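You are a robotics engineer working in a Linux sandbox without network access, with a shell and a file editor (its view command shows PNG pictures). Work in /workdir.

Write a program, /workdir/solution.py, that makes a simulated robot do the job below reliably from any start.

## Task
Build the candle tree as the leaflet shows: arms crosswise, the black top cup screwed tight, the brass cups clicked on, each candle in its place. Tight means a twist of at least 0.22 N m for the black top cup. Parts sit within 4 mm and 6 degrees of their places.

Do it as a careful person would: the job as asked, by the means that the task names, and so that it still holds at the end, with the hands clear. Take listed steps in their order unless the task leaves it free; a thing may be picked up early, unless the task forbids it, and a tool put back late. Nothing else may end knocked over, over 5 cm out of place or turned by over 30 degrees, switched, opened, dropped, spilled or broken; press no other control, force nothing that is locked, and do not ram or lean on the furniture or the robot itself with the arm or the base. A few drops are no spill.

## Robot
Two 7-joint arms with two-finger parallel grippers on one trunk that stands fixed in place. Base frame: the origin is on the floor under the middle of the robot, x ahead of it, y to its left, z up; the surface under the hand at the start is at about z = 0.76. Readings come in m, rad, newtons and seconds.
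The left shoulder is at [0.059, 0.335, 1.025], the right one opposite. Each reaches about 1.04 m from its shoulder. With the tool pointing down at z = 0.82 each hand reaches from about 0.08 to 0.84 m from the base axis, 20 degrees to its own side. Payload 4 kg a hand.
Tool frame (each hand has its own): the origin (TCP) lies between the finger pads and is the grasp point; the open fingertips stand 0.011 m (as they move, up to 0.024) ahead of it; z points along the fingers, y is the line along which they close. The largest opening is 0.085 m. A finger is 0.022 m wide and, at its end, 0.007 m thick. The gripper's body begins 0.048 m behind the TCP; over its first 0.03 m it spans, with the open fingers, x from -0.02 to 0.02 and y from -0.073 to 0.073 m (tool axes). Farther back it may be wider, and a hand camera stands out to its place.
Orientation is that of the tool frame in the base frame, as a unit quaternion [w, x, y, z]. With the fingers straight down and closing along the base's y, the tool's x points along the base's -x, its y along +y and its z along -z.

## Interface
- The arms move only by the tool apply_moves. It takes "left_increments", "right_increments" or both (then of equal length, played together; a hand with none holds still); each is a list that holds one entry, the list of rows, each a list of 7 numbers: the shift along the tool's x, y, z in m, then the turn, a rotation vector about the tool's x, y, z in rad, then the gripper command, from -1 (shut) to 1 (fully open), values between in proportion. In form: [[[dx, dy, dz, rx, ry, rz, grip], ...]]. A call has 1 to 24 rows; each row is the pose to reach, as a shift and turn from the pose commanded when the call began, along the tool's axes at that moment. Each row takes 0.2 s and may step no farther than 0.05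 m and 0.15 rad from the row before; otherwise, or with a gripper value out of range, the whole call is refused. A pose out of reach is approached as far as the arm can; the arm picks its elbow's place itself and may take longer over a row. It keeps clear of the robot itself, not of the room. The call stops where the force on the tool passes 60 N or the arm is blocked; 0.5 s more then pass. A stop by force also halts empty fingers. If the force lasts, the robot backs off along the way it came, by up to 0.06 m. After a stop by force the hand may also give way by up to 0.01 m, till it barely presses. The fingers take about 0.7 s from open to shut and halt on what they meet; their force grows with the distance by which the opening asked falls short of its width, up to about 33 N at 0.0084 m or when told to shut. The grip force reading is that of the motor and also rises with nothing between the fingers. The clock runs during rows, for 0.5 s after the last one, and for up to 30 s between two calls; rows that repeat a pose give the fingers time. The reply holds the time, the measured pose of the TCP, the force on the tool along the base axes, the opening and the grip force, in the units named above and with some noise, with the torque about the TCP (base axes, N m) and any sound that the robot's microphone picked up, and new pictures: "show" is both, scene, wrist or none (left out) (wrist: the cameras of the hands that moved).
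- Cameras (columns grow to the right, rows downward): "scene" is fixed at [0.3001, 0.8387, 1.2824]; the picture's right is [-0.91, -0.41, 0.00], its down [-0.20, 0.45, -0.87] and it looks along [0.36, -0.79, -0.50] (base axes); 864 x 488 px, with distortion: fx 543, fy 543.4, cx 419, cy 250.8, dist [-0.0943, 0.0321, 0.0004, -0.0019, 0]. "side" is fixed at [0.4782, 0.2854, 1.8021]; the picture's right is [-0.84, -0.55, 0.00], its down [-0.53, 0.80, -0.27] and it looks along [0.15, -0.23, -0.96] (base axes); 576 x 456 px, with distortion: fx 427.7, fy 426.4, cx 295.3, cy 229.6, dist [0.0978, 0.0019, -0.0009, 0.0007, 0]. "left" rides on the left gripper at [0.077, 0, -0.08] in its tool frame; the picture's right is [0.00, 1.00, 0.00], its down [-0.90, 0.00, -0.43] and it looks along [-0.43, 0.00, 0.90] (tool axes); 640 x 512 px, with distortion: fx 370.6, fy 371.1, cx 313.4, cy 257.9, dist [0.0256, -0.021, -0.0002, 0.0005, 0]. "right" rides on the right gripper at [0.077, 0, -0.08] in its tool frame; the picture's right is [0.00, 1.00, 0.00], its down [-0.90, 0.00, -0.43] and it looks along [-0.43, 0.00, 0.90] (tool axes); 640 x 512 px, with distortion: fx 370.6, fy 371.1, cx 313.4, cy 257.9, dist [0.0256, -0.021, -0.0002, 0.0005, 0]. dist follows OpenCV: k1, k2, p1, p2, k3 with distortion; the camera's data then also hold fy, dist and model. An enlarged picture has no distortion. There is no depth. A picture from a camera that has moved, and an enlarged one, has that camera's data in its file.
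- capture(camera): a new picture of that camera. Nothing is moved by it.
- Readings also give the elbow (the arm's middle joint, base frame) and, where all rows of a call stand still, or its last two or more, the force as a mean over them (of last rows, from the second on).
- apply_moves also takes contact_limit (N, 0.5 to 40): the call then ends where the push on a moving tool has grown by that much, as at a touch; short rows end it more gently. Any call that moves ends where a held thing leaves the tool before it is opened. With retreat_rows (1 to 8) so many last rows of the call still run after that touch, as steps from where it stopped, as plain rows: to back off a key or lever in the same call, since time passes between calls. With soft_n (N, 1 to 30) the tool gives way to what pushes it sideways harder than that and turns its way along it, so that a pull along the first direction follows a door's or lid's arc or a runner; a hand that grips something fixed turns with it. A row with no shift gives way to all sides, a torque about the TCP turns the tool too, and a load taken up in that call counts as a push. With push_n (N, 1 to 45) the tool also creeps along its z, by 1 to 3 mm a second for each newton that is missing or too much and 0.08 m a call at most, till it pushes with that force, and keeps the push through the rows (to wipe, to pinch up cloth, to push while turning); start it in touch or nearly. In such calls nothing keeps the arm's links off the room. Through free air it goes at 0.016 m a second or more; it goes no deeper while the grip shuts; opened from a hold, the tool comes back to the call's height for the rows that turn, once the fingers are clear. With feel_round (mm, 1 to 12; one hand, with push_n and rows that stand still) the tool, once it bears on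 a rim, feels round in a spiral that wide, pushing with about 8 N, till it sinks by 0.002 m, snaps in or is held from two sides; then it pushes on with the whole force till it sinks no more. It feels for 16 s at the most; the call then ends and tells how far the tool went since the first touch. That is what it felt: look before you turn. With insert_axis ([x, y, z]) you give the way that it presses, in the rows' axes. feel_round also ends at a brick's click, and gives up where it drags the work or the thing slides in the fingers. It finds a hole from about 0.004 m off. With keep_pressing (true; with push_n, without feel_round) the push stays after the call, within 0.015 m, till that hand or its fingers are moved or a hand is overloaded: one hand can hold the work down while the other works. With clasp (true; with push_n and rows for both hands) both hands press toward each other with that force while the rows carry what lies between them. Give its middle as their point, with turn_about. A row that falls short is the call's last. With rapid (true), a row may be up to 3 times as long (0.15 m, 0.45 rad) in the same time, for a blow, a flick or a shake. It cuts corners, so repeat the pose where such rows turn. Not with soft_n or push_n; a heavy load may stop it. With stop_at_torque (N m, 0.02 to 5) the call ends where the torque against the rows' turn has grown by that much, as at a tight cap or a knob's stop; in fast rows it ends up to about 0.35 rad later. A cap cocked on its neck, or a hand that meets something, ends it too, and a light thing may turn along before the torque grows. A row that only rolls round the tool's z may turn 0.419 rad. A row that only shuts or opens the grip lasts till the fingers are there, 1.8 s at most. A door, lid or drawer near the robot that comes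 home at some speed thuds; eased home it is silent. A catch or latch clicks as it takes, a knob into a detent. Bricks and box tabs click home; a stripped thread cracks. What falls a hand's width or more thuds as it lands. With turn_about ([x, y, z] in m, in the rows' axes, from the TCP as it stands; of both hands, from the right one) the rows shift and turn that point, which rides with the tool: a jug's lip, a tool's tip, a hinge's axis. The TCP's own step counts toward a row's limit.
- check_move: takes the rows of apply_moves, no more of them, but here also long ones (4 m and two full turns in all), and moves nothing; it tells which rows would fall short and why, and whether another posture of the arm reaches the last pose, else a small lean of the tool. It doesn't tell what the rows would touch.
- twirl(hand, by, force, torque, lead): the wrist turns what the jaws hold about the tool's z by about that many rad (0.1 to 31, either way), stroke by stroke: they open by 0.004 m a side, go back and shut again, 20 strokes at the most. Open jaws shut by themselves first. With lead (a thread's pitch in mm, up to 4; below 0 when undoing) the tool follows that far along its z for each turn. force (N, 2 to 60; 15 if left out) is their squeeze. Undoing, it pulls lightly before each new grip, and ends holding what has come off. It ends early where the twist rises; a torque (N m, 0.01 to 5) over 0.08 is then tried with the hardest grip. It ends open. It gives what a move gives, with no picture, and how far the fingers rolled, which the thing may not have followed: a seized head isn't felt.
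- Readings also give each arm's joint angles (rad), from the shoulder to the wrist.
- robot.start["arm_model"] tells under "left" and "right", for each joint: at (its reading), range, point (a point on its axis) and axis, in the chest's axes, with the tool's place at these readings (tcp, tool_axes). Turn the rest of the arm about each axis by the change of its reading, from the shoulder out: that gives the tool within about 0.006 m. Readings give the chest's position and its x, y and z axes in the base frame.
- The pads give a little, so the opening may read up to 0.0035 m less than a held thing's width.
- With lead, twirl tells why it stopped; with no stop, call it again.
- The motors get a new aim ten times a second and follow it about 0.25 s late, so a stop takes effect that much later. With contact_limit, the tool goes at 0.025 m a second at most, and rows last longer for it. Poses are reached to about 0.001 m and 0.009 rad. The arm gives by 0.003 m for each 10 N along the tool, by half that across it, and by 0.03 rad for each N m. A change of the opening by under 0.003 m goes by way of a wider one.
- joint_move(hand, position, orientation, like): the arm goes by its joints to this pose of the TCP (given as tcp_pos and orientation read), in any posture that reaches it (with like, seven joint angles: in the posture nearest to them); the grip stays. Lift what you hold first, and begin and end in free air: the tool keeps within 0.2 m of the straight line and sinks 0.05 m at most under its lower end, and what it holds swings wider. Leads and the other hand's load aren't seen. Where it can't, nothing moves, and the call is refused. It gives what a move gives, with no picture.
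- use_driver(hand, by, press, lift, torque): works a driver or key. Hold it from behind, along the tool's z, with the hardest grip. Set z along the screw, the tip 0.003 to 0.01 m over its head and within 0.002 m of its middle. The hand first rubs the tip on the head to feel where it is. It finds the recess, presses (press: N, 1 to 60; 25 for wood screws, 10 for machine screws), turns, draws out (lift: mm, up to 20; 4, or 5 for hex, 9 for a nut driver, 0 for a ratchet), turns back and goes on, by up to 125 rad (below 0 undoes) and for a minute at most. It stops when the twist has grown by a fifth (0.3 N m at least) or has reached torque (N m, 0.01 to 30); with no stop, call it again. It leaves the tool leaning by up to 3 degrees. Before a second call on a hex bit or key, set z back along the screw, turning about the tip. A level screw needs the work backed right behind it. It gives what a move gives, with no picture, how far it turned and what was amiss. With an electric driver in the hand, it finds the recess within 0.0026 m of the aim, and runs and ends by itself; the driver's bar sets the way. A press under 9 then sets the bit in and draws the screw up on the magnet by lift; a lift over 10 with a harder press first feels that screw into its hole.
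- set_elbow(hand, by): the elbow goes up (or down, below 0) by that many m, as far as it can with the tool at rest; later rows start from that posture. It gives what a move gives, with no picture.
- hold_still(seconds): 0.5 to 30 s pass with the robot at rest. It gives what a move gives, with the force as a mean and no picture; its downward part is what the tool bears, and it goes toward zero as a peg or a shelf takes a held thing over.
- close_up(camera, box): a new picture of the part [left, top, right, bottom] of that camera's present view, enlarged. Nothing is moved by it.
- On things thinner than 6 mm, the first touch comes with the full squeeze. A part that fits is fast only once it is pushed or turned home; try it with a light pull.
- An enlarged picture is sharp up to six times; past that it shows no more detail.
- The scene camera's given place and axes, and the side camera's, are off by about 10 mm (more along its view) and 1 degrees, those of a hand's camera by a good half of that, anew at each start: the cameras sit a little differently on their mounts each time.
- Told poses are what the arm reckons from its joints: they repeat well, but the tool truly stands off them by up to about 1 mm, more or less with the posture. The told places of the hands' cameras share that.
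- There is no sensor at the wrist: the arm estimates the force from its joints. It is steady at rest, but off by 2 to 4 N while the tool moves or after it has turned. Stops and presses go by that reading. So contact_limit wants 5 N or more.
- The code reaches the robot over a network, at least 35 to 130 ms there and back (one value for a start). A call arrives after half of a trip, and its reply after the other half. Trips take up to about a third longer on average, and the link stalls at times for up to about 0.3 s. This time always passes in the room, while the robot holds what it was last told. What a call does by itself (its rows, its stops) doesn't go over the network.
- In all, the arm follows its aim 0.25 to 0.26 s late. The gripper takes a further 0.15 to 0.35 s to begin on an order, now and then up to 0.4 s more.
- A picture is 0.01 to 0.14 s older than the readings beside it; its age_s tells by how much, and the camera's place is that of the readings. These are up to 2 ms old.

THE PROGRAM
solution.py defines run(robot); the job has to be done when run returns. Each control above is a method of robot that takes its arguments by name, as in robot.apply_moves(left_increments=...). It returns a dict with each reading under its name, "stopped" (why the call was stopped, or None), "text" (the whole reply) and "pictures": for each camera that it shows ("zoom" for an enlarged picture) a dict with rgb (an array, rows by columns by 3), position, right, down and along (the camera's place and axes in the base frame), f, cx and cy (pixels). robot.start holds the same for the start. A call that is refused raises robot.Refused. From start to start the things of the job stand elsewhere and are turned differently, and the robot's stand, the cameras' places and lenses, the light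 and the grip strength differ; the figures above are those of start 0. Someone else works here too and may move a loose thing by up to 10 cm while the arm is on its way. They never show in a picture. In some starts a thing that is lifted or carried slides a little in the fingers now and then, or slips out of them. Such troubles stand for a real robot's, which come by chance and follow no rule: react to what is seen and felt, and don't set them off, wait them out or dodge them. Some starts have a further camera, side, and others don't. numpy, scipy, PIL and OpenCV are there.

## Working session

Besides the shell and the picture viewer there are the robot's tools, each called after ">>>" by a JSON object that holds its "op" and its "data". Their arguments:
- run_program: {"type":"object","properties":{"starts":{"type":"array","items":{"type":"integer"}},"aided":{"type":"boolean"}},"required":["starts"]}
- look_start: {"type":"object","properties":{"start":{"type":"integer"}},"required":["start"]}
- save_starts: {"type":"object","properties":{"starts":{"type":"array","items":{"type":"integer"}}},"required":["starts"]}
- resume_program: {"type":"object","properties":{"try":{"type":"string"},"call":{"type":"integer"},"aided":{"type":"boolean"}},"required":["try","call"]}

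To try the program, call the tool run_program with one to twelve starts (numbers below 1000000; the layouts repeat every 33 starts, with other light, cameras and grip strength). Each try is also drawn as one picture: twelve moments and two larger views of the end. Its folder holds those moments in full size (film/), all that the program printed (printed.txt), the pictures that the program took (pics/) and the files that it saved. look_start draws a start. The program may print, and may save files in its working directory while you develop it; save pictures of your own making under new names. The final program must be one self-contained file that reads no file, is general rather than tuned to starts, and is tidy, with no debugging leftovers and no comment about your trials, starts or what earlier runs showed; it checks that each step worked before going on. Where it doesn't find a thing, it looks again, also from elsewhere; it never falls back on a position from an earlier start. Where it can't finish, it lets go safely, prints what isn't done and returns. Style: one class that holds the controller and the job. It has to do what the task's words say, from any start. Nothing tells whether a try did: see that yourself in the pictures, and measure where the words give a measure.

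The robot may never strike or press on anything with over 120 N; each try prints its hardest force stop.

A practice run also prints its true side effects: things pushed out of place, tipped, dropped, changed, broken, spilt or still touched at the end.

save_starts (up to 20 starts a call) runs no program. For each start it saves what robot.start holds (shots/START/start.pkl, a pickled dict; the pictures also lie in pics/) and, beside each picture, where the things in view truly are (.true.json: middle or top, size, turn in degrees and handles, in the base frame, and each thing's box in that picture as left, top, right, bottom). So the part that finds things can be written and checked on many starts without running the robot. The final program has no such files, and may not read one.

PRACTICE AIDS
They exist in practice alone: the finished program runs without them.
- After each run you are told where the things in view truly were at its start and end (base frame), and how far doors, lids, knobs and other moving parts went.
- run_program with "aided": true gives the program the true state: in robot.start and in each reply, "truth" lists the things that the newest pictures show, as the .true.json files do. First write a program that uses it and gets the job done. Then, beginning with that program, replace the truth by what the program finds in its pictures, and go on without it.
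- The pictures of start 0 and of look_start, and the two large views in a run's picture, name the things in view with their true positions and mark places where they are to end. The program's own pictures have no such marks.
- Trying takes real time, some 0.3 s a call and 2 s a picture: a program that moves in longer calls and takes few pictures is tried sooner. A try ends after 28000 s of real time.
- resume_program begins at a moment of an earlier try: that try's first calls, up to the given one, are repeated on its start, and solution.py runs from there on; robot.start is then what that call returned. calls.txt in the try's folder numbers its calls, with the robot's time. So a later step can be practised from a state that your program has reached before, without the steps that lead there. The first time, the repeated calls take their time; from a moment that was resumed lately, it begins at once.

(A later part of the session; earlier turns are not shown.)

```bash
cd /workdir && sed -n 1000,1430p solution.py
```

```text
        return Record(form=form, local=pose_of(np.array([x, y, z]) * MM) @ spin(angle),
                      depth=depth * MM, filled=False, fast=form.sort != "cup", turned=0.0,
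                      setbacks=0)

    studs = [(98, 0, 62), (-98, 0, 62), (0, 60, 108), (0, -60, 108)]
    return [[place(GREEN_BEAD, 0, 0, 22, 120)],
            [place(LONG_ARM, 0, 0, 52, 90)],
            [place(RED_BEAD, 0, 0, 62, 80)],
            [place(SHORT_ARM, 0, 0, 98, 44, np.pi / 2)],
            [place(WHITE_BEAD, 0, 0, 108, 34)],
            [place(TOP_CUP, 0, 0, 134, 8)],
            [place(BRASS_CUP, *stud, 8) for stud in studs],
            [place(GREEN_CANDLE if x else WHITE_CANDLE, x, y, z + 12, 18) for x, y, z in studs]
            + [place(RED_CANDLE, 0, 0, 146, 18)]]


class Trouble(Exception):
    """Something isn't as the robot expected it."""


class OutOfReach(Trouble):
    """An arm stopped short of its aim without meeting anything."""


class CandleTreeBuilder:
    """The controller and the job."""

    def __init__(self, robot):
        self.robot = robot
        self.reading = robot.start
        self.hands = {side: Record(side=side, opening=WIDE_OPEN, grip=None, load=None, parked=False,
                                   mount=MOUNT, mount_trust=0.0) for side in SHOULDERS}
        for hand in self.hands.values():
            hand.aim = self.tool(hand)
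        self.steps = places_on_tree()
        self.places = sum(self.steps, [])
        self.tree = self.ground = self.area = None
        self.loose, self.doubted, self.tried = [], [], []
        self.surveys = 0

    # -----------------------------------------------------------------------------------------
    # Moving
    # -----------------------------------------------------------------------------------------

    def tool(self, hand):
        w, x, y, z = self.reading[hand.side + "_orientation"]
        return pose_of(self.reading[hand.side + "_tcp_pos"],
                       Rotation.from_quat([x, y, z, w]).as_matrix())

    def width(self, hand):
        return self.reading[hand.side + "_width"]

    def force(self, hand):
        return np.array(self.reading[hand.side + "_contact_force"])

    def at_limit(self):
        return "out of reach" in self.reading["text"]

    @staticmethod
    def rows(hand, poses):
        rows, last = [], np.zeros(3)
        for step in inverse(hand.aim) @ poses:
            short = turn_of(step)
            last = min(short, short - 2 * np.pi * unit(short), key=lambda each: norm(each - last))
            rows.append(np.r_[step[:3, 3], last, 2 * hand.opening / WIDE_OPEN - 1].tolist())
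        return {hand.side + "_increments": [rows]}

    def go(self, hand, *poses, pace=0.04, turn_pace=0.14, rest=1, **how):
        """Moves straight from pose to pose; tells whether nothing stopped it."""
        steps = []
        for start, end in zip((hand.aim, *poses), poses):
            shift, rotation = end[:3, 3] - start[:3, 3], turn_of(end @ inverse(start))
            count = int(max(norm(shift) / pace, norm(rotation) / turn_pace)) + 1
            steps += [shifted(turned(start, share * rotation, start[:3, 3]), share * shift)
                      for share in np.arange(1, count + 1) / count]
        steps += steps[-1:] * rest
        hand.parked = False
        for batch in np.array_split(steps, -(-len(steps) // 22)):
            self.reading = self.robot.apply_moves(**self.rows(hand, batch), **how)
            text, tool = self.reading["text"], self.tool(hand)
            lags = norm(batch[:, :3, 3] - tool[:3, 3])
            halted = self.reading["stopped"] or self.at_limit() or lags[-1] > 0.018
            if "row's line" in text:
                hand.aim = pose_of(tool[:3, 3], batch[lags.argmin(), :3, :3])
            else:
                hand.aim = tool if halted or "push_n" in how else batch[-1]
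            if hand.load:
                hand.load.clicked |= "snap" in text
                if self.width(hand) < 0.55 * hand.grip.width:
                    name, hand.load = hand.load.form.name, None
                    raise Trouble(f"the {name} slipped out of the fingers")
            if halted:
                return False
        return True

    def settle(self, hand, goal, tolerance):
        """Goes to a pose nearby and corrects what the arm lags behind its aim."""
        self.go(hand, goal)
        for _ in range(4):
            tool = self.tool(hand)
            if norm((goal[:3, 3] - tool[:3, 3]) * (1, 1, 0.5)) < tolerance:
                break
            lag = turn(0.3 * turn_of(tool @ inverse(goal)))
            hand.aim = pose_of(0.7 * tool[:3, 3] + 0.3 * goal[:3, 3], lag @ goal[:3, :3])
            self.go(hand, goal, rest=0)
        if norm(goal[:3, 3] - self.tool(hand)[:3, 3]) > 3 * MM:
            raise Trouble(f"the {hand.side} hand didn't get to its aim")

    def set_fingers(self, hand, opening):
        hand.opening = opening
        self.go(hand, hand.aim, rest=2)

    @staticmethod
    def outfit(grip=None, load=None):
        """Points on a hand and on what it holds, in the tool's frame."""
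        points = np.vstack(hand_skin(grip.gape, grip.width) if grip else hand_skin(WIDE_OPEN, 0.0))
        return np.r_[points, placed(load.pose, load.form.skin[::5])] if load else points

    def travel(self, hand, goal):
        """Takes a hand to a pose, over all that stands in the way."""
        way = route(self.scene(), hand.side, hand.aim, goal, self.outfit(hand.grip, hand.load))
        if not self.go(hand, way[0], *way, rest=2):
            if self.at_limit():
                raise OutOfReach(f"the {hand.side} arm came to its limits")
            raise Trouble(f"the {hand.side} hand was held up on its way")

    def rise(self, hand):
        """Lifts a hand clear of everything; with a load, only so long as that comes freely."""
        guard = {"contact_limit": 12} if hand.load else {}
        return self.go(hand, self.over(hand, hand.aim, 0.03), pace=0.02, **guard) or self.at_limit()

    def over(self, hand, pose, least=0.0):
        """The lowest pose over another at which a hand is clear of everything."""
        return raised(self.scene(), pose, self.outfit(hand.grip, hand.load), least)

    def contorted(self, hand, limit):
        joints = np.abs(self.reading[hand.side + "_joint angles"])
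        return max(joints[0], joints[2], joints[4] - 0.5, joints[6] - 0.5) > limit

    def park(self, hand):
        """Takes a hand out of the way, and its arm out of a contorted posture."""
        if hand.parked:
            return
        rest = perch((0.55, 1.7 * SHOULDERS[hand.side][1], TABLE + 0.42))
        with suppress(OutOfReach):
            self.travel(hand, rest)
        if self.contorted(hand, 1.0) or not np.allclose(hand.aim, rest):
            if hand.aim[2, 3] < rest[2, 3] - 0.01:
                self.go(hand, shifted(hand.aim, UP * (rest[2, 3] - hand.aim[2, 3])))
            for _ in range(3):
                if self.unwind(hand, rest, 1) or not self.unwind(hand, rest, 0.4):
                    break
        if not np.allclose(hand.aim, rest, atol=0.1):
            raise Trouble(f"the {hand.side} hand didn't get out of the way")
        hand.parked = True

    def unwind(self, hand, pose, share):
        """Goes to a pose by the joints, a share of the way toward the arm's plainest posture."""
        joints = np.array(self.reading[hand.side + "_joint angles"])
        x, y, z, w = Rotation.from_matrix(pose[:3, :3]).as_quat().tolist()
        try:
            self.reading = self.robot.joint_move(
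                hand=hand.side, position=pose[:3, 3].tolist(), orientation=[w, x, y, z],
                like=(joints + share * (PLAIN_POSTURE - joints)).tolist())
        except self.robot.Refused:
            return False
        hand.aim = self.tool(hand) if self.reading["stopped"] else pose
        return True

    def enlist(self, side):
        """Gives the table over to one hand."""
        for hand in self.hands.values():
            if hand.side != side or self.contorted(hand, 2.0):
                self.park(hand)
        return self.hands[side]

    # -----------------------------------------------------------------------------------------
    # Looking
    # -----------------------------------------------------------------------------------------

    def built(self, frame=None, places=None):
        """The base and the parts on it."""
        frame = self.tree if frame is None else frame
        places = [place for place in self.places if place.filled] if places is None else places
        return [Record(form=BASE, pose=frame)] + [Record(form=place.form, pose=frame @ place.local)
                                                  for place in places]

    def scene(self, without=None):
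        if self.ground is None:
            return scene_of(np.full(MAP_SIZE, 0.22, np.float32), [])
        others = [part for part in self.loose if part is not without]
        return scene_of(self.ground, self.built() + others)

    def look(self, hand, point=None, radius=None):
        """A view from a hand's camera, enlarged round a point if one is given."""
        tool = self.tool(hand)
        if point is None:
            picture = self.robot.capture(camera=hand.side)["pictures"][hand.side]
        else:
            camera = Record(pose=tool @ hand.mount, lens=hand.lens)
            depth = max((point - camera.pose[:3, 3]) @ camera.pose[:3, 2], 0.05)
            half = hand.size * np.clip(radius * hand.lens[0, 0] / depth / hand.size[1], 0.085, 0.49)
            middle = np.clip(project(camera, point), half, hand.size - half)
            box = np.r_[middle - half, middle + half].astype(int).tolist()
            picture = self.robot.close_up(camera=hand.side, box=box)["pictures"]["zoom"]
        return situate(view_of(picture), hand.mount, tool, self.width(hand), hand.tone)

    def look_at(self, hand, part):
        """An enlarged view of a part, without the pixels of what stands before it."""
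        middle = middle_of(part)
        view = self.look(hand, middle, part.form.reach + 0.012)
        eye, foot = view.pose[:3, 3], underside(part)
        for other in self.built() + self.loose:
            for body in other.form.solids if norm(middle_of(other) - middle) > MM else []:
                points = placed(other.pose, body.edges[:, :3])
                nearer = norm(points - eye).min() < norm(middle - eye)
                if nearer and points[:, 2].max() > foot + 9 * MM:
                    points[:, 2] = np.maximum(points[:, 2], foot)
                    paint(view.clear, view, points, 0)
        return view

    def sight(self, hand, part):
        """Where a part is, seen from where the hand is; None if it isn't about where it should."""
        view = self.look_at(hand, part)
        spread = (0.3, 0.002, 0.002, 0.02) if part.form.sort == "arm" else (1, 0.05, 0.05, 0.05)
        seen = refit(part, view, (4, 4, *spread))
        view.mask = np.uint8(tinted(part.form.colour, view, view.levels[0]))
        return seen if seen.quality + 0.5 * max(cover(seen, view), 0) > 0.42 else None

    def circle(self, middle, distance):
        """Takes a camera to three places round a point; yields its hand at each."""
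        def lookout(side, offset):
            azimuth = bearing(side, middle)
            eyes = middle + np.arange(distance, 0.4, 0.01)[:, None] * (turn(UP * azimuth) @ offset)
            poses = np.array([raised(scene, perch(eye, azimuth), self.outfit()) for eye in eyes])
            costs = np.minimum(strain(side, poses), 3) + 10 * poses[:, 2, 3] - eyes[:, 2]
            return Record(pose=poses[costs.argmin()], cost=costs.min())

        scene, offsets = self.scene(), ((-0.15, 0.5, 1), (-0.48, 0, 1), (-0.15, -0.5, 1))
        tours = {side: [lookout(side, offset) for offset in offsets] for side in SHOULDERS}
        hand = self.enlist(min(tours, key=lambda side: sum(stop.cost for stop in tours[side])
                               + self.hands[side].parked))
        hand.opening, hand.grip = WIDE_OPEN, None
        for stop in tours[hand.side]:
            with suppress(OutOfReach):
                self.travel(hand, stop.pose)
            yield hand

    def examine(self, part):
        """Settles from near by how a part lies."""
        views = [self.look_at(hand, part)
                 for hand in self.circle(middle_of(part), 0.15 + 0.8 * part.form.reach)]
        angle = heading(part.pose[:3, 0 if part.form.sort == "arm" else 2])
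        others = attitudes(part.form, middle_of(part), angle, lean(part.pose) > 0.5)
        seen = best_fit(part.form, [part.pose] + others, views)
        seen = fit(part.form, seen.pose, views, (1.5, 1, 0.8), (3, 3, 3, 0.2, 0.2, 0.2))
        if seen.quality < 0.3:
            self.miss(part)
        part.pose, part.sure = at_rest(seen), True

    def miss(self, part):
        self.doubted.append(part)
        raise Trouble(f"the {part.form.name} isn't where it was seen")

    def in_place(self, place):
        """Whether a part shows at its place on the tree, from at least two of three sides."""
        part = Record(form=place.form, pose=self.tree @ place.local)
        return sum(bool(self.sight(hand, part)) for hand in self.circle(middle_of(part), 0.17)) > 1

    def measure_post(self):
        """Finds which way the square post is turned, and picks the long arm's direction."""
        middle = self.tree[:3, 3] + 0.09 * UP
        views = [self.look(hand, middle, 0.032) for hand in self.circle(middle, 0.17)]
        spread = (3, 3, 0.5, 0.002, 0.002, 0.15)
        place = fit(POST, self.tree, views, (4, 3, 2), spread).pose
        tries = [fit(POST, place @ spin(angle), views, (1, 0.7, 0.5, 0.4), spread)
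                 for angle in np.arange(10) * np.pi / 20]
        frame = on_table(max(tries, key=lambda each: each.evidence).pose)
        self.tree = min(frame, frame @ spin(np.pi / 2), key=self.awkwardness)

    def awkwardness(self, frame):
        """How much a tree overhangs loose parts, and how hard its studs will be to reach."""
        *rest, cups, _ = self.steps
        arm = Record(form=LONG_ARM, pose=frame)
        cost = sum(40 * max(0.06 - gap(arm, part), 0) for part in self.loose)
        for later in frame @ DRAGS:
            scene = scene_of(self.ground, self.built(later, sum(rest, [])))
            for cup in self.built(later, cups)[1:]:
                cost += min(access(scene, cup, True), 20) / len(DRAGS)
        return cost

    def locate_tree(self, hand, point=None):
        """Corrects the tree's pose by a whole view, then by an enlarged one round a point."""
        def view_round(point):
            view = self.look(hand, point, 0.03)
            if hand.load:
                held = Record(form=hand.load.form, pose=view.tool @ hand.load.pose)
                view.clear[grown(shadow_of([held], view), 4) > 0] = 0
            return view

        form = assembly(self.built(np.eye(4), [place for place in self.places if done(place)]))
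        view, play = view_round(None), 0.05 if self.has_arms() else 0.001
        tries = []
        for angle in np.r_[0:-0.45:-0.05, 0.05:0.2:0.05] if self.has_arms() else [0]:
            tries.append(fit(form, on_table(self.tree) @ spin(angle), [view], (6, 6, 4, 3, 2, 1.2),
                             (5, 5, 0.4, 0.002, 0.002, play)))
            if tries[-1].quality > 0.5:
                break
        seen = max(tries, key=lambda each: each.evidence)
        if seen.quality < 0.25:
            raise Trouble("the tree isn't where it was")
        if point is not None:
            view, spread = view_round(point), (1, 1, 0.3, 0.001, 0.001, play / 10)
            near = fit(form, seen.pose, [view], (1.5, 1, 0.6, 0.4), spread)
            seen = near if near.quality > 0.25 else seen
        self.tree = pose_of(seen.pose[:3, 3]) @ spin(heading(seen.pose[:3, 0]))

    def has_arms(self):
        return any(place.filled and place.form.sort == "arm" for place in self.places)

    def look_in_hand(self, hand):
        """Corrects the pose of the held part, which may have slid or swivelled in the fingers."""
        load, spread = hand.load, (5, 0.4, 5, 0.015, 0.15, 0.015)
        view = self.look(hand, placed(self.tool(hand), middle_of(load)), load.form.reach + 0.008)
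        view.pose = hand.mount
        seen = refit(load, view, spread)
        if seen.quality < 0.5:
            for angle, shift in product((0, 0.3, -0.3, 0.6, -0.6), (0, 0.008, -0.008)):
                guess = shifted(turned(load.pose, (0, angle, 0), 0.012 * UP), (shift, 0, shift))
                other = fit(load.form, guess, [view], (6, 5, 3, 2, 1.2, 0.8, 0.6), spread)
                seen = other if other.evidence > seen.evidence + 10 else seen
        if seen.quality < 0.2:
            raise Trouble(f"the {load.form.name} isn't held as it should be")
        load.pose = seen.pose

    def sweep(self, hand):
        """Views of a hand's half of the table from above, each time from other places."""
        ahead, aside = ((0, 0), (0.04, 0.09), (-0.03, -0.09))[self.surveys % 3]
        outward = np.sign(SHOULDERS[hand.side][1])
        hand.opening, hand.grip, views, tools = WIDE_OPEN, None, [], []
        for x, y in ((0.45, 0.5), (0.45, 0.3), (0.45, 0.1), (0.7, 0.1), (0.7, 0.3), (0.7, 0.5)):
            with suppress(OutOfReach):
                self.travel(hand, perch((x + ahead, 0.02 + outward * y + aside, TABLE + 0.42)))
            views.append(view_of(self.robot.capture(camera=hand.side)["pictures"][hand.side]))
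            tools.append(self.tool(hand))
        self.park(hand)
        if hand.mount_trust < 0.85:
            hand.mount, hand.mount_trust = find_mount(views)
            hand.lens, hand.size = views[0].lens, views[0].size
            hand.tone = np.median([tones(view.levels[3][:40]) for view in views], (0, 1, 2))
        return [situate(view, hand.mount, tool, WIDE_OPEN, hand.tone)
                for view, tool in zip(views, tools)]

    def find_tree(self, views):
        """Finds the base anew, and by its arms how it is turned."""
        yaw = 0 if self.tree is None else heading(self.tree[:3, 0])
        poses = [on_table(base.pose) @ spin(yaw)
                 for base in find(BASE, views, 1, [])[:1] if base.rank > 0.15]
        if self.has_arms():
            form = assembly(self.built(np.eye(4)))
            poses = [self.tree] + [pose @ spin(angle) for pose in poses
                                   for angle in np.arange(-1.5, 1.6, 0.15)]
            tries = [fit(form, pose, best_views(views, Record(form=BASE, pose=pose), 3),
                         (8, 5, 3, 1.5), (8, 8, 0.4, 0.002, 0.002, 0.1)) for pose in poses]
            poses = [on_table(max(tries, key=lambda each: each.quality).pose)]
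        if not poses:
            raise Trouble("the base isn't to be seen")
        self.tree = poses[0]

    def find_loose(self, form, views, count):
        """The likeliest loose parts of a form; if some lack, also faint ones or on the base."""
        for foot, least in ((BASE, 0.2), (POST, 0.1)):
            known = [Record(form=foot, pose=self.tree)] + self.built()[1:] + self.loose
            parts = [part for part in find(form, views, count, known) if part.rank > least]
            if len(parts) >= count:
                break
        for part in parts:
            doubts = sum(other.form is form and norm(middle_of(other) - middle_of(part)) < 0.01
                         for other in self.doubted)
            part.pose, part.rank = at_rest(part), part.rank * 0.4 ** doubts
            part.sure = form.sort != "arm" and lean(part.pose) < 0.01 and part.rank > 0.4
        return sorted(parts, key=lambda part: -part.rank)[:count]

    def survey(self, place):
        """Finds the base, the loose parts and what else is on the table.

        After a setback, the part for the place in hand may or may not have ended on the tree.
        """
        views = [view for hand in self.hands.values() for view in self.sweep(hand)]
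        self.surveys += 1
        self.find_tree(views)
        if self.ground is not None and not done(place):
            place.filled = self.in_place(place)
        self.loose = []
        wanted = [each.form for each in self.places if not each.filled]
        for form in {form.name: form for form in wanted}.values():
            self.loose += self.find_loose(form, views, sum(each is form for each in wanted))
        self.ground, self.area = ground_of(views, self.built() + self.loose)
        if not self.has_arms():
            self.measure_post()

    # -----------------------------------------------------------------------------------------
    # Handling parts
    # -----------------------------------------------------------------------------------------

    def choose(self, ways):
        """The best transfer that an arm can follow from where it is; a failed pick comes later."""
        def cost(way):
            again = sum(norm((pick - way.pick) @ (0, 0, -0.05, 1)) < 0.012 for pick in self.tried)
            return way.cost + 0.3 * self.hands[way.side].parked + 1.5 * again

        ways = sorted(ways, key=cost)[:16]
        for way in sorted(ways, key=lambda way: way.side != ways[0].side):
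            hand, scene = self.enlist(way.side), self.scene(way.part)
            load = Record(form=way.part.form, pose=inverse(way.grip.pose))
            poses = (route(scene, way.side, hand.aim, way.pick, self.outfit(way.grip))
                     + route(scene, way.side, way.pick, way.goal @ way.grip.pose,
                             self.outfit(way.grip, load)))
            if "short" not in self.robot.check_move(**self.rows(hand, poses))["text"]:
                return way
        return None

    def take(self, way):
        """Grips a loose part, looking at it from above and once more before the fingers shut."""
        hand, part, pick = self.enlist(way.side), way.part, way.pick
        hand.grip, hand.opening = way.grip, way.grip.gape
        self.tried.append(pick)
        self.travel(hand, self.over(hand, pick, 0.04))
        for height in (hand.aim[2, 3] - pick[2, 3], 0):
            seen = self.sight(hand, part) or self.miss(part)
            seen.pose = at_rest(seen)
```

```bash
cd /workdir && sed -n 1430,1847p solution.py
```

```text
            seen.pose = at_rest(seen)
            correction = displacement(part, seen)
            pick, part.pose = correction @ pick, correction @ part.pose
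            if height:
                self.go(hand, shifted(pick, UP * height), shifted(pick, UP * MM), contact_limit=8)
                if self.short_of(hand, pick) > 4 * MM and not self.lower(hand, pick[2, 3], 0.003):
                    raise Trouble(f"the hand met something over the {part.form.name}")
        self.settle(hand, pick, MM)
        self.shut_on(hand, part.form)
        self.loose = [other for other in self.loose if other is not part]
        return hand

    def shut_on(self, hand, form):
        self.set_fingers(hand, 0.0)
        if not -4.5 * MM < self.width(hand) - hand.grip.width < 3 * MM:
            raise Trouble(f"the fingers didn't get hold of the {form.name}")
        hand.load = Record(form=form, pose=inverse(hand.grip.pose), clicked=False)

    def let_go(self, hand):
        hand.load = None
        self.set_fingers(hand, hand.grip.gape)

    def set_down(self, hand, goal):
        """Lays the held part on the table."""
        self.travel(hand, self.over(hand, goal @ inverse(hand.load.pose), 0.02))
        with suppress(Trouble):
            self.look_in_hand(hand)
        part, put = Record(form=hand.load.form, pose=goal), goal @ inverse(hand.load.pose)
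        self.settle(hand, shifted(put, 0.012 * UP), 1.5 * MM)
        for _ in range(2):
            if self.short_of(hand, put) > 2 * MM:
                self.lower(hand, put[2, 3] - 0.5 * MM, 0.002)
        self.let_go(hand)
        part.pose, part.sure = at_rest(part), part.form.sort != "arm" and lean(goal) < 0.01
        self.loose.append(part)
        self.rise(hand)

    def spare_poses(self, part):
        """Yields groups of poses for a part where there is room, the upright ones first."""
        scene = self.scene(part)
        for lying in (False, True):
            for spot in free_spots(scene, self.area, part, self.tree[:3, 3]):
                if len(poses := resting_poses(scene, part.form, spot, lying)):
                    yield poses

    def set_aside(self, part, suits):
        """Moves a loose part to a free place where it suits; tells whether that could be done."""
        if not part.sure:
            self.examine(part)
        scene = self.scene(part)
        holds = usable_grips(scene, part, False)
        for goals in self.spare_poses(part) if holds else []:
            if way := self.choose([way for way in transfers(scene, part, goals, holds)[:16]
                                   if suits(Record(form=part.form, pose=way.goal))]):
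                self.set_down(self.take(way), way.goal)
                return True
        return False

    def roll_out(self, part):
        """Rolls a lying part away from what it lies against; tells whether that could be done."""
        lies = part.form.sort != "arm" and abs(part.pose[2, 2]) < 0.5
        if not (way := lies and best_roll(self.scene(part), part)):
            return False
        hand = self.enlist(way.side)
        hand.grip, hand.opening = way.grip, way.grip.gape
        self.travel(hand, shifted(way.press, 0.015 * UP))
        self.settle(hand, hand.aim, MM)
        self.go(hand, way.press, shifted(way.press, way.shift), pace=0.002, contact_limit=15)
        part.pose, part.sure = shifted(part.pose, way.shift / 2), False
        self.rise(hand)
        return True

    def put_away(self, hand):
        """Frees a hand of its load: where there is room, or else right under it."""
        if self.rise(hand):
            self.enlist(hand.side)
            held = Record(form=hand.load.form, pose=self.tool(hand) @ hand.load.pose)
            for goals in self.spare_poses(held):
                puts = goals @ inverse(hand.load.pose)
                costs = strain(hand.side, puts) + crowding(self.scene(), puts, hand.grip)
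                if costs.min() < np.inf:
                    with suppress(OutOfReach):
                        return self.set_down(hand, goals[costs.argmin()])
        self.lower(hand, TABLE + 0.025, 0.004)
        self.let_go(hand)

    def short_of(self, hand, seat):
        return self.tool(hand)[2, 3] - seat[2, 3]

    def feel_in(self, hand):
        """Feels round for the hole, pressing lightly."""
        self.go(hand, hand.aim, rest=2, push_n=8, feel_round=2.5,
                insert_axis=(-hand.aim[2, :3]).tolist())

    def vantage(self, hand, seat, target):
        """A pose near a seat from which the camera sees a target past the held part."""
        load = hand.load
        if load.form.sort == "arm":
            return self.over(hand, shifted(seat, 0.05 * seat[:3, 1]))
        back = np.cross(seat[:3, 1], UP)
        camera = Record(pose=hand.mount, lens=hand.lens)
        top_row = project(camera, placed(load.pose, load.form.edges[:, :3]))[:, 1].min()
        for distance in np.r_[0.04:0.12:0.015, 0.025:-0.2:-0.015, 0.04]:
            pose = self.over(hand, shifted(seat, distance * back))
            if 20 < project(camera, placed(inverse(pose), target + 0.008 * back))[1] < top_row:
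                break
        return pose

    def line_up(self, hand, place, local):
        """Brings the held part just over its place; returns the tool's pose at the seat."""
        def seat(height=0.0):
            return shifted(self.tree @ local @ inverse(hand.load.pose), UP * height)

        mouth = (self.tree @ local)[:3, 3] + place.depth * UP
        with suppress(OutOfReach):
            self.travel(hand, self.vantage(hand, seat(place.depth + 0.02), mouth))
        if norm(self.tool(hand)[:3, 3] - mouth) > 0.22:
            self.travel(hand, self.over(hand, seat(place.depth + 0.02)))
        self.look_in_hand(hand)
        self.locate_tree(hand, mouth)
        self.travel(hand, seat(place.depth + 0.012))
        self.look_in_hand(hand)
        tolerance = 0.8 * MM if place.form.sort in ("bead", "candle") else 0.5 * MM
        self.settle(hand, seat(place.depth + 0.003), tolerance)
        return seat()

    def lower(self, hand, height, pace):
        """Lowers a hand to a height; tells whether it got there without bearing on anything."""
        drop = self.tool(hand)[2, 3] - height
        return drop < 0 or self.go(hand, shifted(hand.aim, -UP * drop), pace=pace, contact_limit=7)

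    def slide_on(self, hand, place, seat, again):
        """Lowers the held part onto its place; tells whether it got far enough."""
        left = {"cup": THREAD + (1.5 if again else 2.5) * MM, "candle": 4 * MM, "bead": 5 * MM,
                "arm": 7 * MM}[place.form.sort]
        entered = seat[2, 3] + max(place.depth - 0.024, 0)
        if not self.lower(hand, entered, 0.002) and self.short_of(hand, seat) > left:
            self.feel_in(hand)
        for _ in range(2):
            if self.short_of(hand, seat) > left:
                self.lower(hand, seat[2, 3], 0.005)
        return self.short_of(hand, seat) < left

    def press(self, hand, limit):
        """Presses down, up to a force or a click, by small steps that yield sideways."""
        idle = self.force(hand)
        for _ in range(12):
            if hand.load and hand.load.clicked or self.force(hand)[2] > limit:
                break
            aside = np.clip(0.25 * (self.force(hand) - idle)[:2], -0.5, 0.5)
            self.go(hand, shifted(hand.aim, np.r_[aside, -1.5] * MM))

    def ease_off(self, hand):
        self.go(hand, pose_of(self.tool(hand)[:3, 3], hand.aim[:3, :3]))

    def click_on(self, hand):
        """Presses the held brass cup home; tells whether its click was heard."""
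        self.press(hand, 14)
        self.ease_off(hand)
        return hand.load.clicked

    def level(self, hand, place):
        """Presses a brass cup flat on its arm, with a fingertip on either side of its plate."""
        self.set_fingers(hand, BRASS_CUP.width + 5 * MM)
        lowest = np.clip(-0.1 * hand.aim[2, 0], -HALF_PAD, HALF_PAD), 0, fingertip(hand.opening)
        plate = placed(self.tree @ place.local, 0.012 * UP)
        self.go(hand, shifted(hand.aim, plate - placed(hand.aim, lowest)))
        self.press(hand, 12)
        self.ease_off(hand)
        self.let_go(hand)

    def round_cup(self, hand, place, azimuth, angle=0.0):
        """Tool poses that turn a cup on the tree clockwise from an azimuth, as its thread leads."""
        seat = (self.tree @ place.local)[:3, 3]
        return [pose_of(seat + UP * max(THREAD - (place.turned + max(each, 0)) * PITCH, 0))
                @ spin(azimuth - each) @ hand.grip.pose
                for each in np.linspace(0, angle, int(abs(angle) / 0.135) + 2)[1:]]

    def stroke(self, hand, place, azimuth, angle):
        """Turns the top cup; tells whether the base turns with it, though it is pressed down."""
        before, unloaded = heading(self.tree[:3, 0]), hand.aim[:3, 3]
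        pressing, drags = place.turned + angle > 0.9 * FULL_TURN, False
        if pressing:
            self.press(hand, 10)
        offset = hand.aim[:3, 3] - unloaded
        while angle > 0.05 and not drags:
            free_run = 0.9 * FULL_TURN - place.turned
            piece = min(angle, free_run) if free_run > 0.4 else angle / np.ceil(angle / 0.3)
            poses = shifted(self.round_cup(hand, place, azimuth, piece), offset)
            self.go(hand, *poses, stop_at_torque=0.9)
            azimuth, angle, place.turned = azimuth - piece, angle - piece, place.turned + piece
            self.locate_tree(hand)
            drags = wrapped(before - heading(self.tree[:3, 0])) > 0.1
        if pressing:
            self.ease_off(hand)
        return drags

    def screw_down(self, hand, place, azimuth, angle):
        """Turns the top cup with the hardest grip, stroke by stroke; tells whether it is tight.

        It is when it is down on its seat and either takes the base along, or sinks no more while
        the fingers slip round it. Both need more twist than the leaflet asks for.
        """
        turns, heights, drags = [], [], False
        limit = max(place.turned, FULL_TURN) + FULL_TURN
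        while place.turned < limit:
            self.settle(hand, *self.round_cup(hand, place, azimuth), MM)
            if drags or place.turned > 0.9 * FULL_TURN:
                cup = Record(form=TOP_CUP, pose=self.tree @ place.local)
                if not (seen := self.sight(hand, cup)):
                    return False
                turns.append(place.turned)
                heights.append(seen.pose[2, 3])
                sunk = np.interp(place.turned - 4.5, turns, heights, np.inf) - heights[-1]
                if drags or place.turned > 1.25 * FULL_TURN and sunk < 2 * PITCH:
                    return heights[-1] - cup.pose[2, 3] < 3 * MM
            self.shut_on(hand, TOP_CUP)
            start = place.turned
            try:
                drags = self.stroke(hand, place, azimuth, angle)
            finally:
                self.let_go(hand)
            back = start - place.turned
            self.go(hand, *self.round_cup(hand, place, azimuth + back, back), rest=0)
        return False

    def fasten(self, place):
        """Grips a cup that sits loose on the tree, and screws it tight or clicks it on."""
        others = [other for other in self.places if other.filled and other is not place]
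        scene = scene_of(self.ground, self.built(places=others) + self.loose)
        seat = (self.tree @ place.local)[:3, 3]
        cost, side, grip, azimuth, angle = best_stroke(scene, place.form, seat)
        if cost == np.inf:
            raise Trouble(f"there is no way to get at the {place.form.name}")
        hand = self.enlist(side)
        hand.grip, hand.opening = grip, grip.gape
        self.travel(hand, self.over(hand, *self.round_cup(hand, place, azimuth)))
        self.locate_tree(hand)
        self.go(hand, *self.round_cup(hand, place, azimuth), contact_limit=8)
        if place.form is TOP_CUP:
            place.fast = self.screw_down(hand, place, azimuth, angle)
        else:
            self.settle(hand, *self.round_cup(hand, place, azimuth), MM)
            self.shut_on(hand, place.form)
            place.fast = self.click_on(hand)
            self.let_go(hand)
            self.level(hand, place)
        self.rise(hand)
        if not place.fast:
            raise Trouble(f"the {place.form.name} doesn't get fast")

    def mount(self, way, place):
        """Takes a part and fits it to the tree; the top cup is only started on its thread."""
        local = inverse(self.tree) @ way.goal
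        hand = self.take(way)
        for attempt in range(3):
            on = self.slide_on(hand, place, self.line_up(hand, place, local), attempt > 0)
            if place.form is BRASS_CUP and (on or hand.load.clicked):
                on = place.fast = self.click_on(hand)
            if on or not self.rise(hand):
                break
        if not on:
            raise Trouble(f"the {place.form.name} doesn't go on")
        if place.form is TOP_CUP:
            start, place.turned = shifted(hand.aim, -1.5 * MM * UP), 1.3
            self.go(hand, *(turned(start, -UP * angle, self.tree[:3, 3])
                            for angle in np.linspace(0, place.turned, 6)))
        self.let_go(hand)
        place.filled = True
        if place.form is BRASS_CUP:
            self.level(hand, place)
        self.rise(hand)
        part = Record(form=place.form, pose=self.tree @ place.local)
        place.filled = bool(self.sight(hand, part)) or self.in_place(place)
        if not place.filled:
            place.fast = place.form.sort != "cup"
            raise Trouble(f"the {place.form.name} didn't stay in its place")

    # -----------------------------------------------------------------------------------------
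    # The job
    # -----------------------------------------------------------------------------------------

    def shadowed(self):
        """The loose parts that the tree's arms would shut in."""
        def turn_of_form(form):
            return [any(place.form is form for place in step) for step in self.steps].index(True)

        for part in self.loose:
            due = turn_of_form(part.form)
            if due > 1 and not self.clear_of_tree(part):
                earlier = sum(self.steps[:due + (len(self.steps[due]) > 1)], [])
                later = [other for other in self.loose if turn_of_form(other.form) > due]
                trees = [self.built(frame, earlier) for frame in self.tree @ DRAGS]
                if access(scene_of(self.ground, sum(trees, later)), part, False) > 4:
                    yield part

    def clear_of_tree(self, part):
        return norm((middle_of(part) - self.tree[:3, 3])[:2]) > 0.185

    def next_place(self):
        """The place to see to now: of the first open step the farthest, unless that is stuck."""
        def urgency(place):
            return -(place.setbacks // 4), norm(placed(frame, place.local[:3, 3])[:2] - (0, -0.2))

        frame = np.eye(4) if self.tree is None else self.tree
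        for step in self.steps:
            if waiting := [place for place in step if not done(place)]:
                place = max(waiting, key=urgency)
                return place if place.setbacks < 8 else None
        return None

    def advance(self, place):
        """Fits or fastens the part for a place, or moves one so that this can be done."""
        if place.filled:
            return self.fasten(place)
        for part in self.shadowed() if place.form is LONG_ARM else []:
            if self.set_aside(part, self.clear_of_tree) or self.make_room(part):
                return
        parts = [part for part in self.loose if part.form is place.form]
        if not parts:
            raise Trouble(f"no {place.form.name} is to be seen")
        ways = [way for part in parts
                for way in self.fittings(self.scene(part), part, place, grips(place.form, True))]
        part = min(ways, key=lambda way: way.cost).part if ways else parts[0]
        if not part.sure:
            return self.examine(part)
        if way := self.choose([way for way in ways if way.part.sure]):
            return self.mount(way, place)
        place.setbacks += 0.5
        if not any(self.remedies(place, parts)):
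            raise Trouble(f"there is no way to take the {place.form.name}")

    def fittings(self, scene, part, place, holds):
        goals = self.tree @ place.local @ symmetries(place.form)[:len(SPINS)]
        return transfers(scene, part, goals, holds, 5 if place.form is TOP_CUP else 0)

    def remedies(self, place, parts):
        """Tries one thing after another to get at a part; yields whether each could be done."""
        for part in parts:
            scene = self.scene(part)
            holds = usable_grips(scene, Record(form=part.form, pose=self.tree @ place.local), True)
            holds = sorted(holds, key=lambda grip: grip.cost)[:12]
            yield holds and self.set_aside(part, lambda moved: gap(moved, part) > 0.01
                                           and self.fittings(scene, moved, place, holds))
        for part in parts:
            yield self.make_room(part)
            yield self.set_aside(part, lambda moved: gap(moved, part) > 0.05)
            yield self.roll_out(part)

    def make_room(self, part):
        """Moves one of its neighbours away from a part; tells whether that could be done."""
        def suits(moved):
            return gap(moved, part) > 0.09 and self.clear_of_tree(moved)

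        near = [other for other in sorted(self.loose, key=lambda other: gap(other, part))
                if gap(other, part) < 0.07 or not self.clear_of_tree(other)]
        return any(self.set_aside(other, suits) for other in near if other is not part)

    def inspect(self):
        """Looks at the finished tree from three sides, and reopens the places of lost candles."""
        candles = self.steps[-1]
        shown = np.zeros(len(candles), bool)
        for hand in self.circle(self.tree[:3, 3] + 0.13 * UP, 0.25):
            self.locate_tree(hand)
            shown = [seen or self.sight(hand, part)
                     for seen, part in zip(shown, self.built(places=candles)[1:])]
            if all(shown):
                return
        for place, seen in zip(candles, shown):
            place.filled = bool(seen)
        raise Trouble("a candle has left its place")

    def face_forward(self):
        """Rolls the hands so that their cameras are on the side away from the robot."""
        for hand in self.hands.values():
            wrist = -np.sign(SHOULDERS[hand.side][1]) * self.reading[hand.side + "_joint angles"][6]
            roll = wrist + wrapped(twist_of(hand.side, hand.aim) - wrist)
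            self.go(hand, hand.aim @ spin(roll / 2), hand.aim @ spin(roll), rest=0)

    def back_off(self):
        """Empties the hands and takes them out of the way."""
        for hand in self.hands.values():
            if hand.load:
                self.put_away(hand)
            if hand.grip and not hand.parked:
                self.let_go(hand)
                self.rise(hand)
            self.park(hand)

    def build(self):
        """Fills place after place; after a setback it frees the hands and looks at all anew."""
        upset = None
        while place := self.next_place():
            try:
                if upset:
                    self.back_off()
                    self.survey(upset)
                elif self.ground is None:
                    self.face_forward()
                    self.survey(place)
                else:
                    self.advance(place)
                upset = None
                if all(map(done, self.places)):
                    self.inspect()
            except (Trouble, self.robot.Refused) as trouble:
                print(f"Setback: {trouble}.")
                upset = upset or place
                place.setbacks += 1
        for _ in range(2):
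            with suppress(Trouble, self.robot.Refused):
                self.back_off()
        undone = [place.form.name for place in self.places if not done(place)]
        print("Not fitted: " + ", ".join(undone) + "." if undone else "The candle tree is built.")


def run(robot):
    CandleTreeBuilder(robot).build()
```

```bash
cd /workdir && ls runs | tail -8 && ls runs/040* | head -30 && d=$(ls -d runs/040*/*254* | head -1); echo $d; ls $d; cat $d/printed.txt; grep -n -i -E "left the|thud|slip" $d/calls.txt | head
```

```text
040_start260
040_start261
040_start263
041_start238
041_start258
041_start260
041_start263
042_start263
runs/040_start231:
calls.txt
film
film.png
pics
printed.txt
solution.py

runs/040_start232:
calls.txt
film
film.png
pics
printed.txt
solution.py

runs/040_start233:
calls.txt
film
film.png
pics
printed.txt
solution.py

runs/040_start238:
calls.txt
film
film.png
pics
printed.txt

ba.pkl
cams.pkl
exp
final_v1.py
final_v2.py
found.pkl
lib0.py
log.txt
pics
runs
shots
solution.py
src
src_v1
src_v2
src_v3
src_v4
src_v5
start0
survey_prog.py
sv
tools
v
worldls: cannot access 'runs/040*/*254*': No such file or directory
cat: /printed.txt: No such file or directory
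grep: /calls.txt: No such file or directory
```

```bash
cd /workdir && d=runs/040_start254; cat $d/printed.txt; grep -n -i -E "left the|thud|slip" $d/calls.txt | head; wc -l $d/calls.txt; sed -n 1,5p $d/calls.txt | cut -c1-250
```

```text
Setback: the brass cup slipped out of the fingers.
Setback: no brass cup is to be seen.
Setback: no brass cup is to be seen.
Setback: no brass cup is to be seen.
Setback: no brass cup is to be seen.
Setback: no brass cup is to be seen.
Setback: no brass cup is to be seen.
Setback: no brass cup is to be seen.
Setback: no brass cup is to be seen.
Not fitted: brass cup, green candle, green candle, white candle, white candle, red candle.
801 runs/040_start254/calls.txt
1 4.6 s apply_moves
2 9.5 s apply_moves
3 13.9 s apply_moves
4 14.0 s capture
5 17.0 s apply_moves
```

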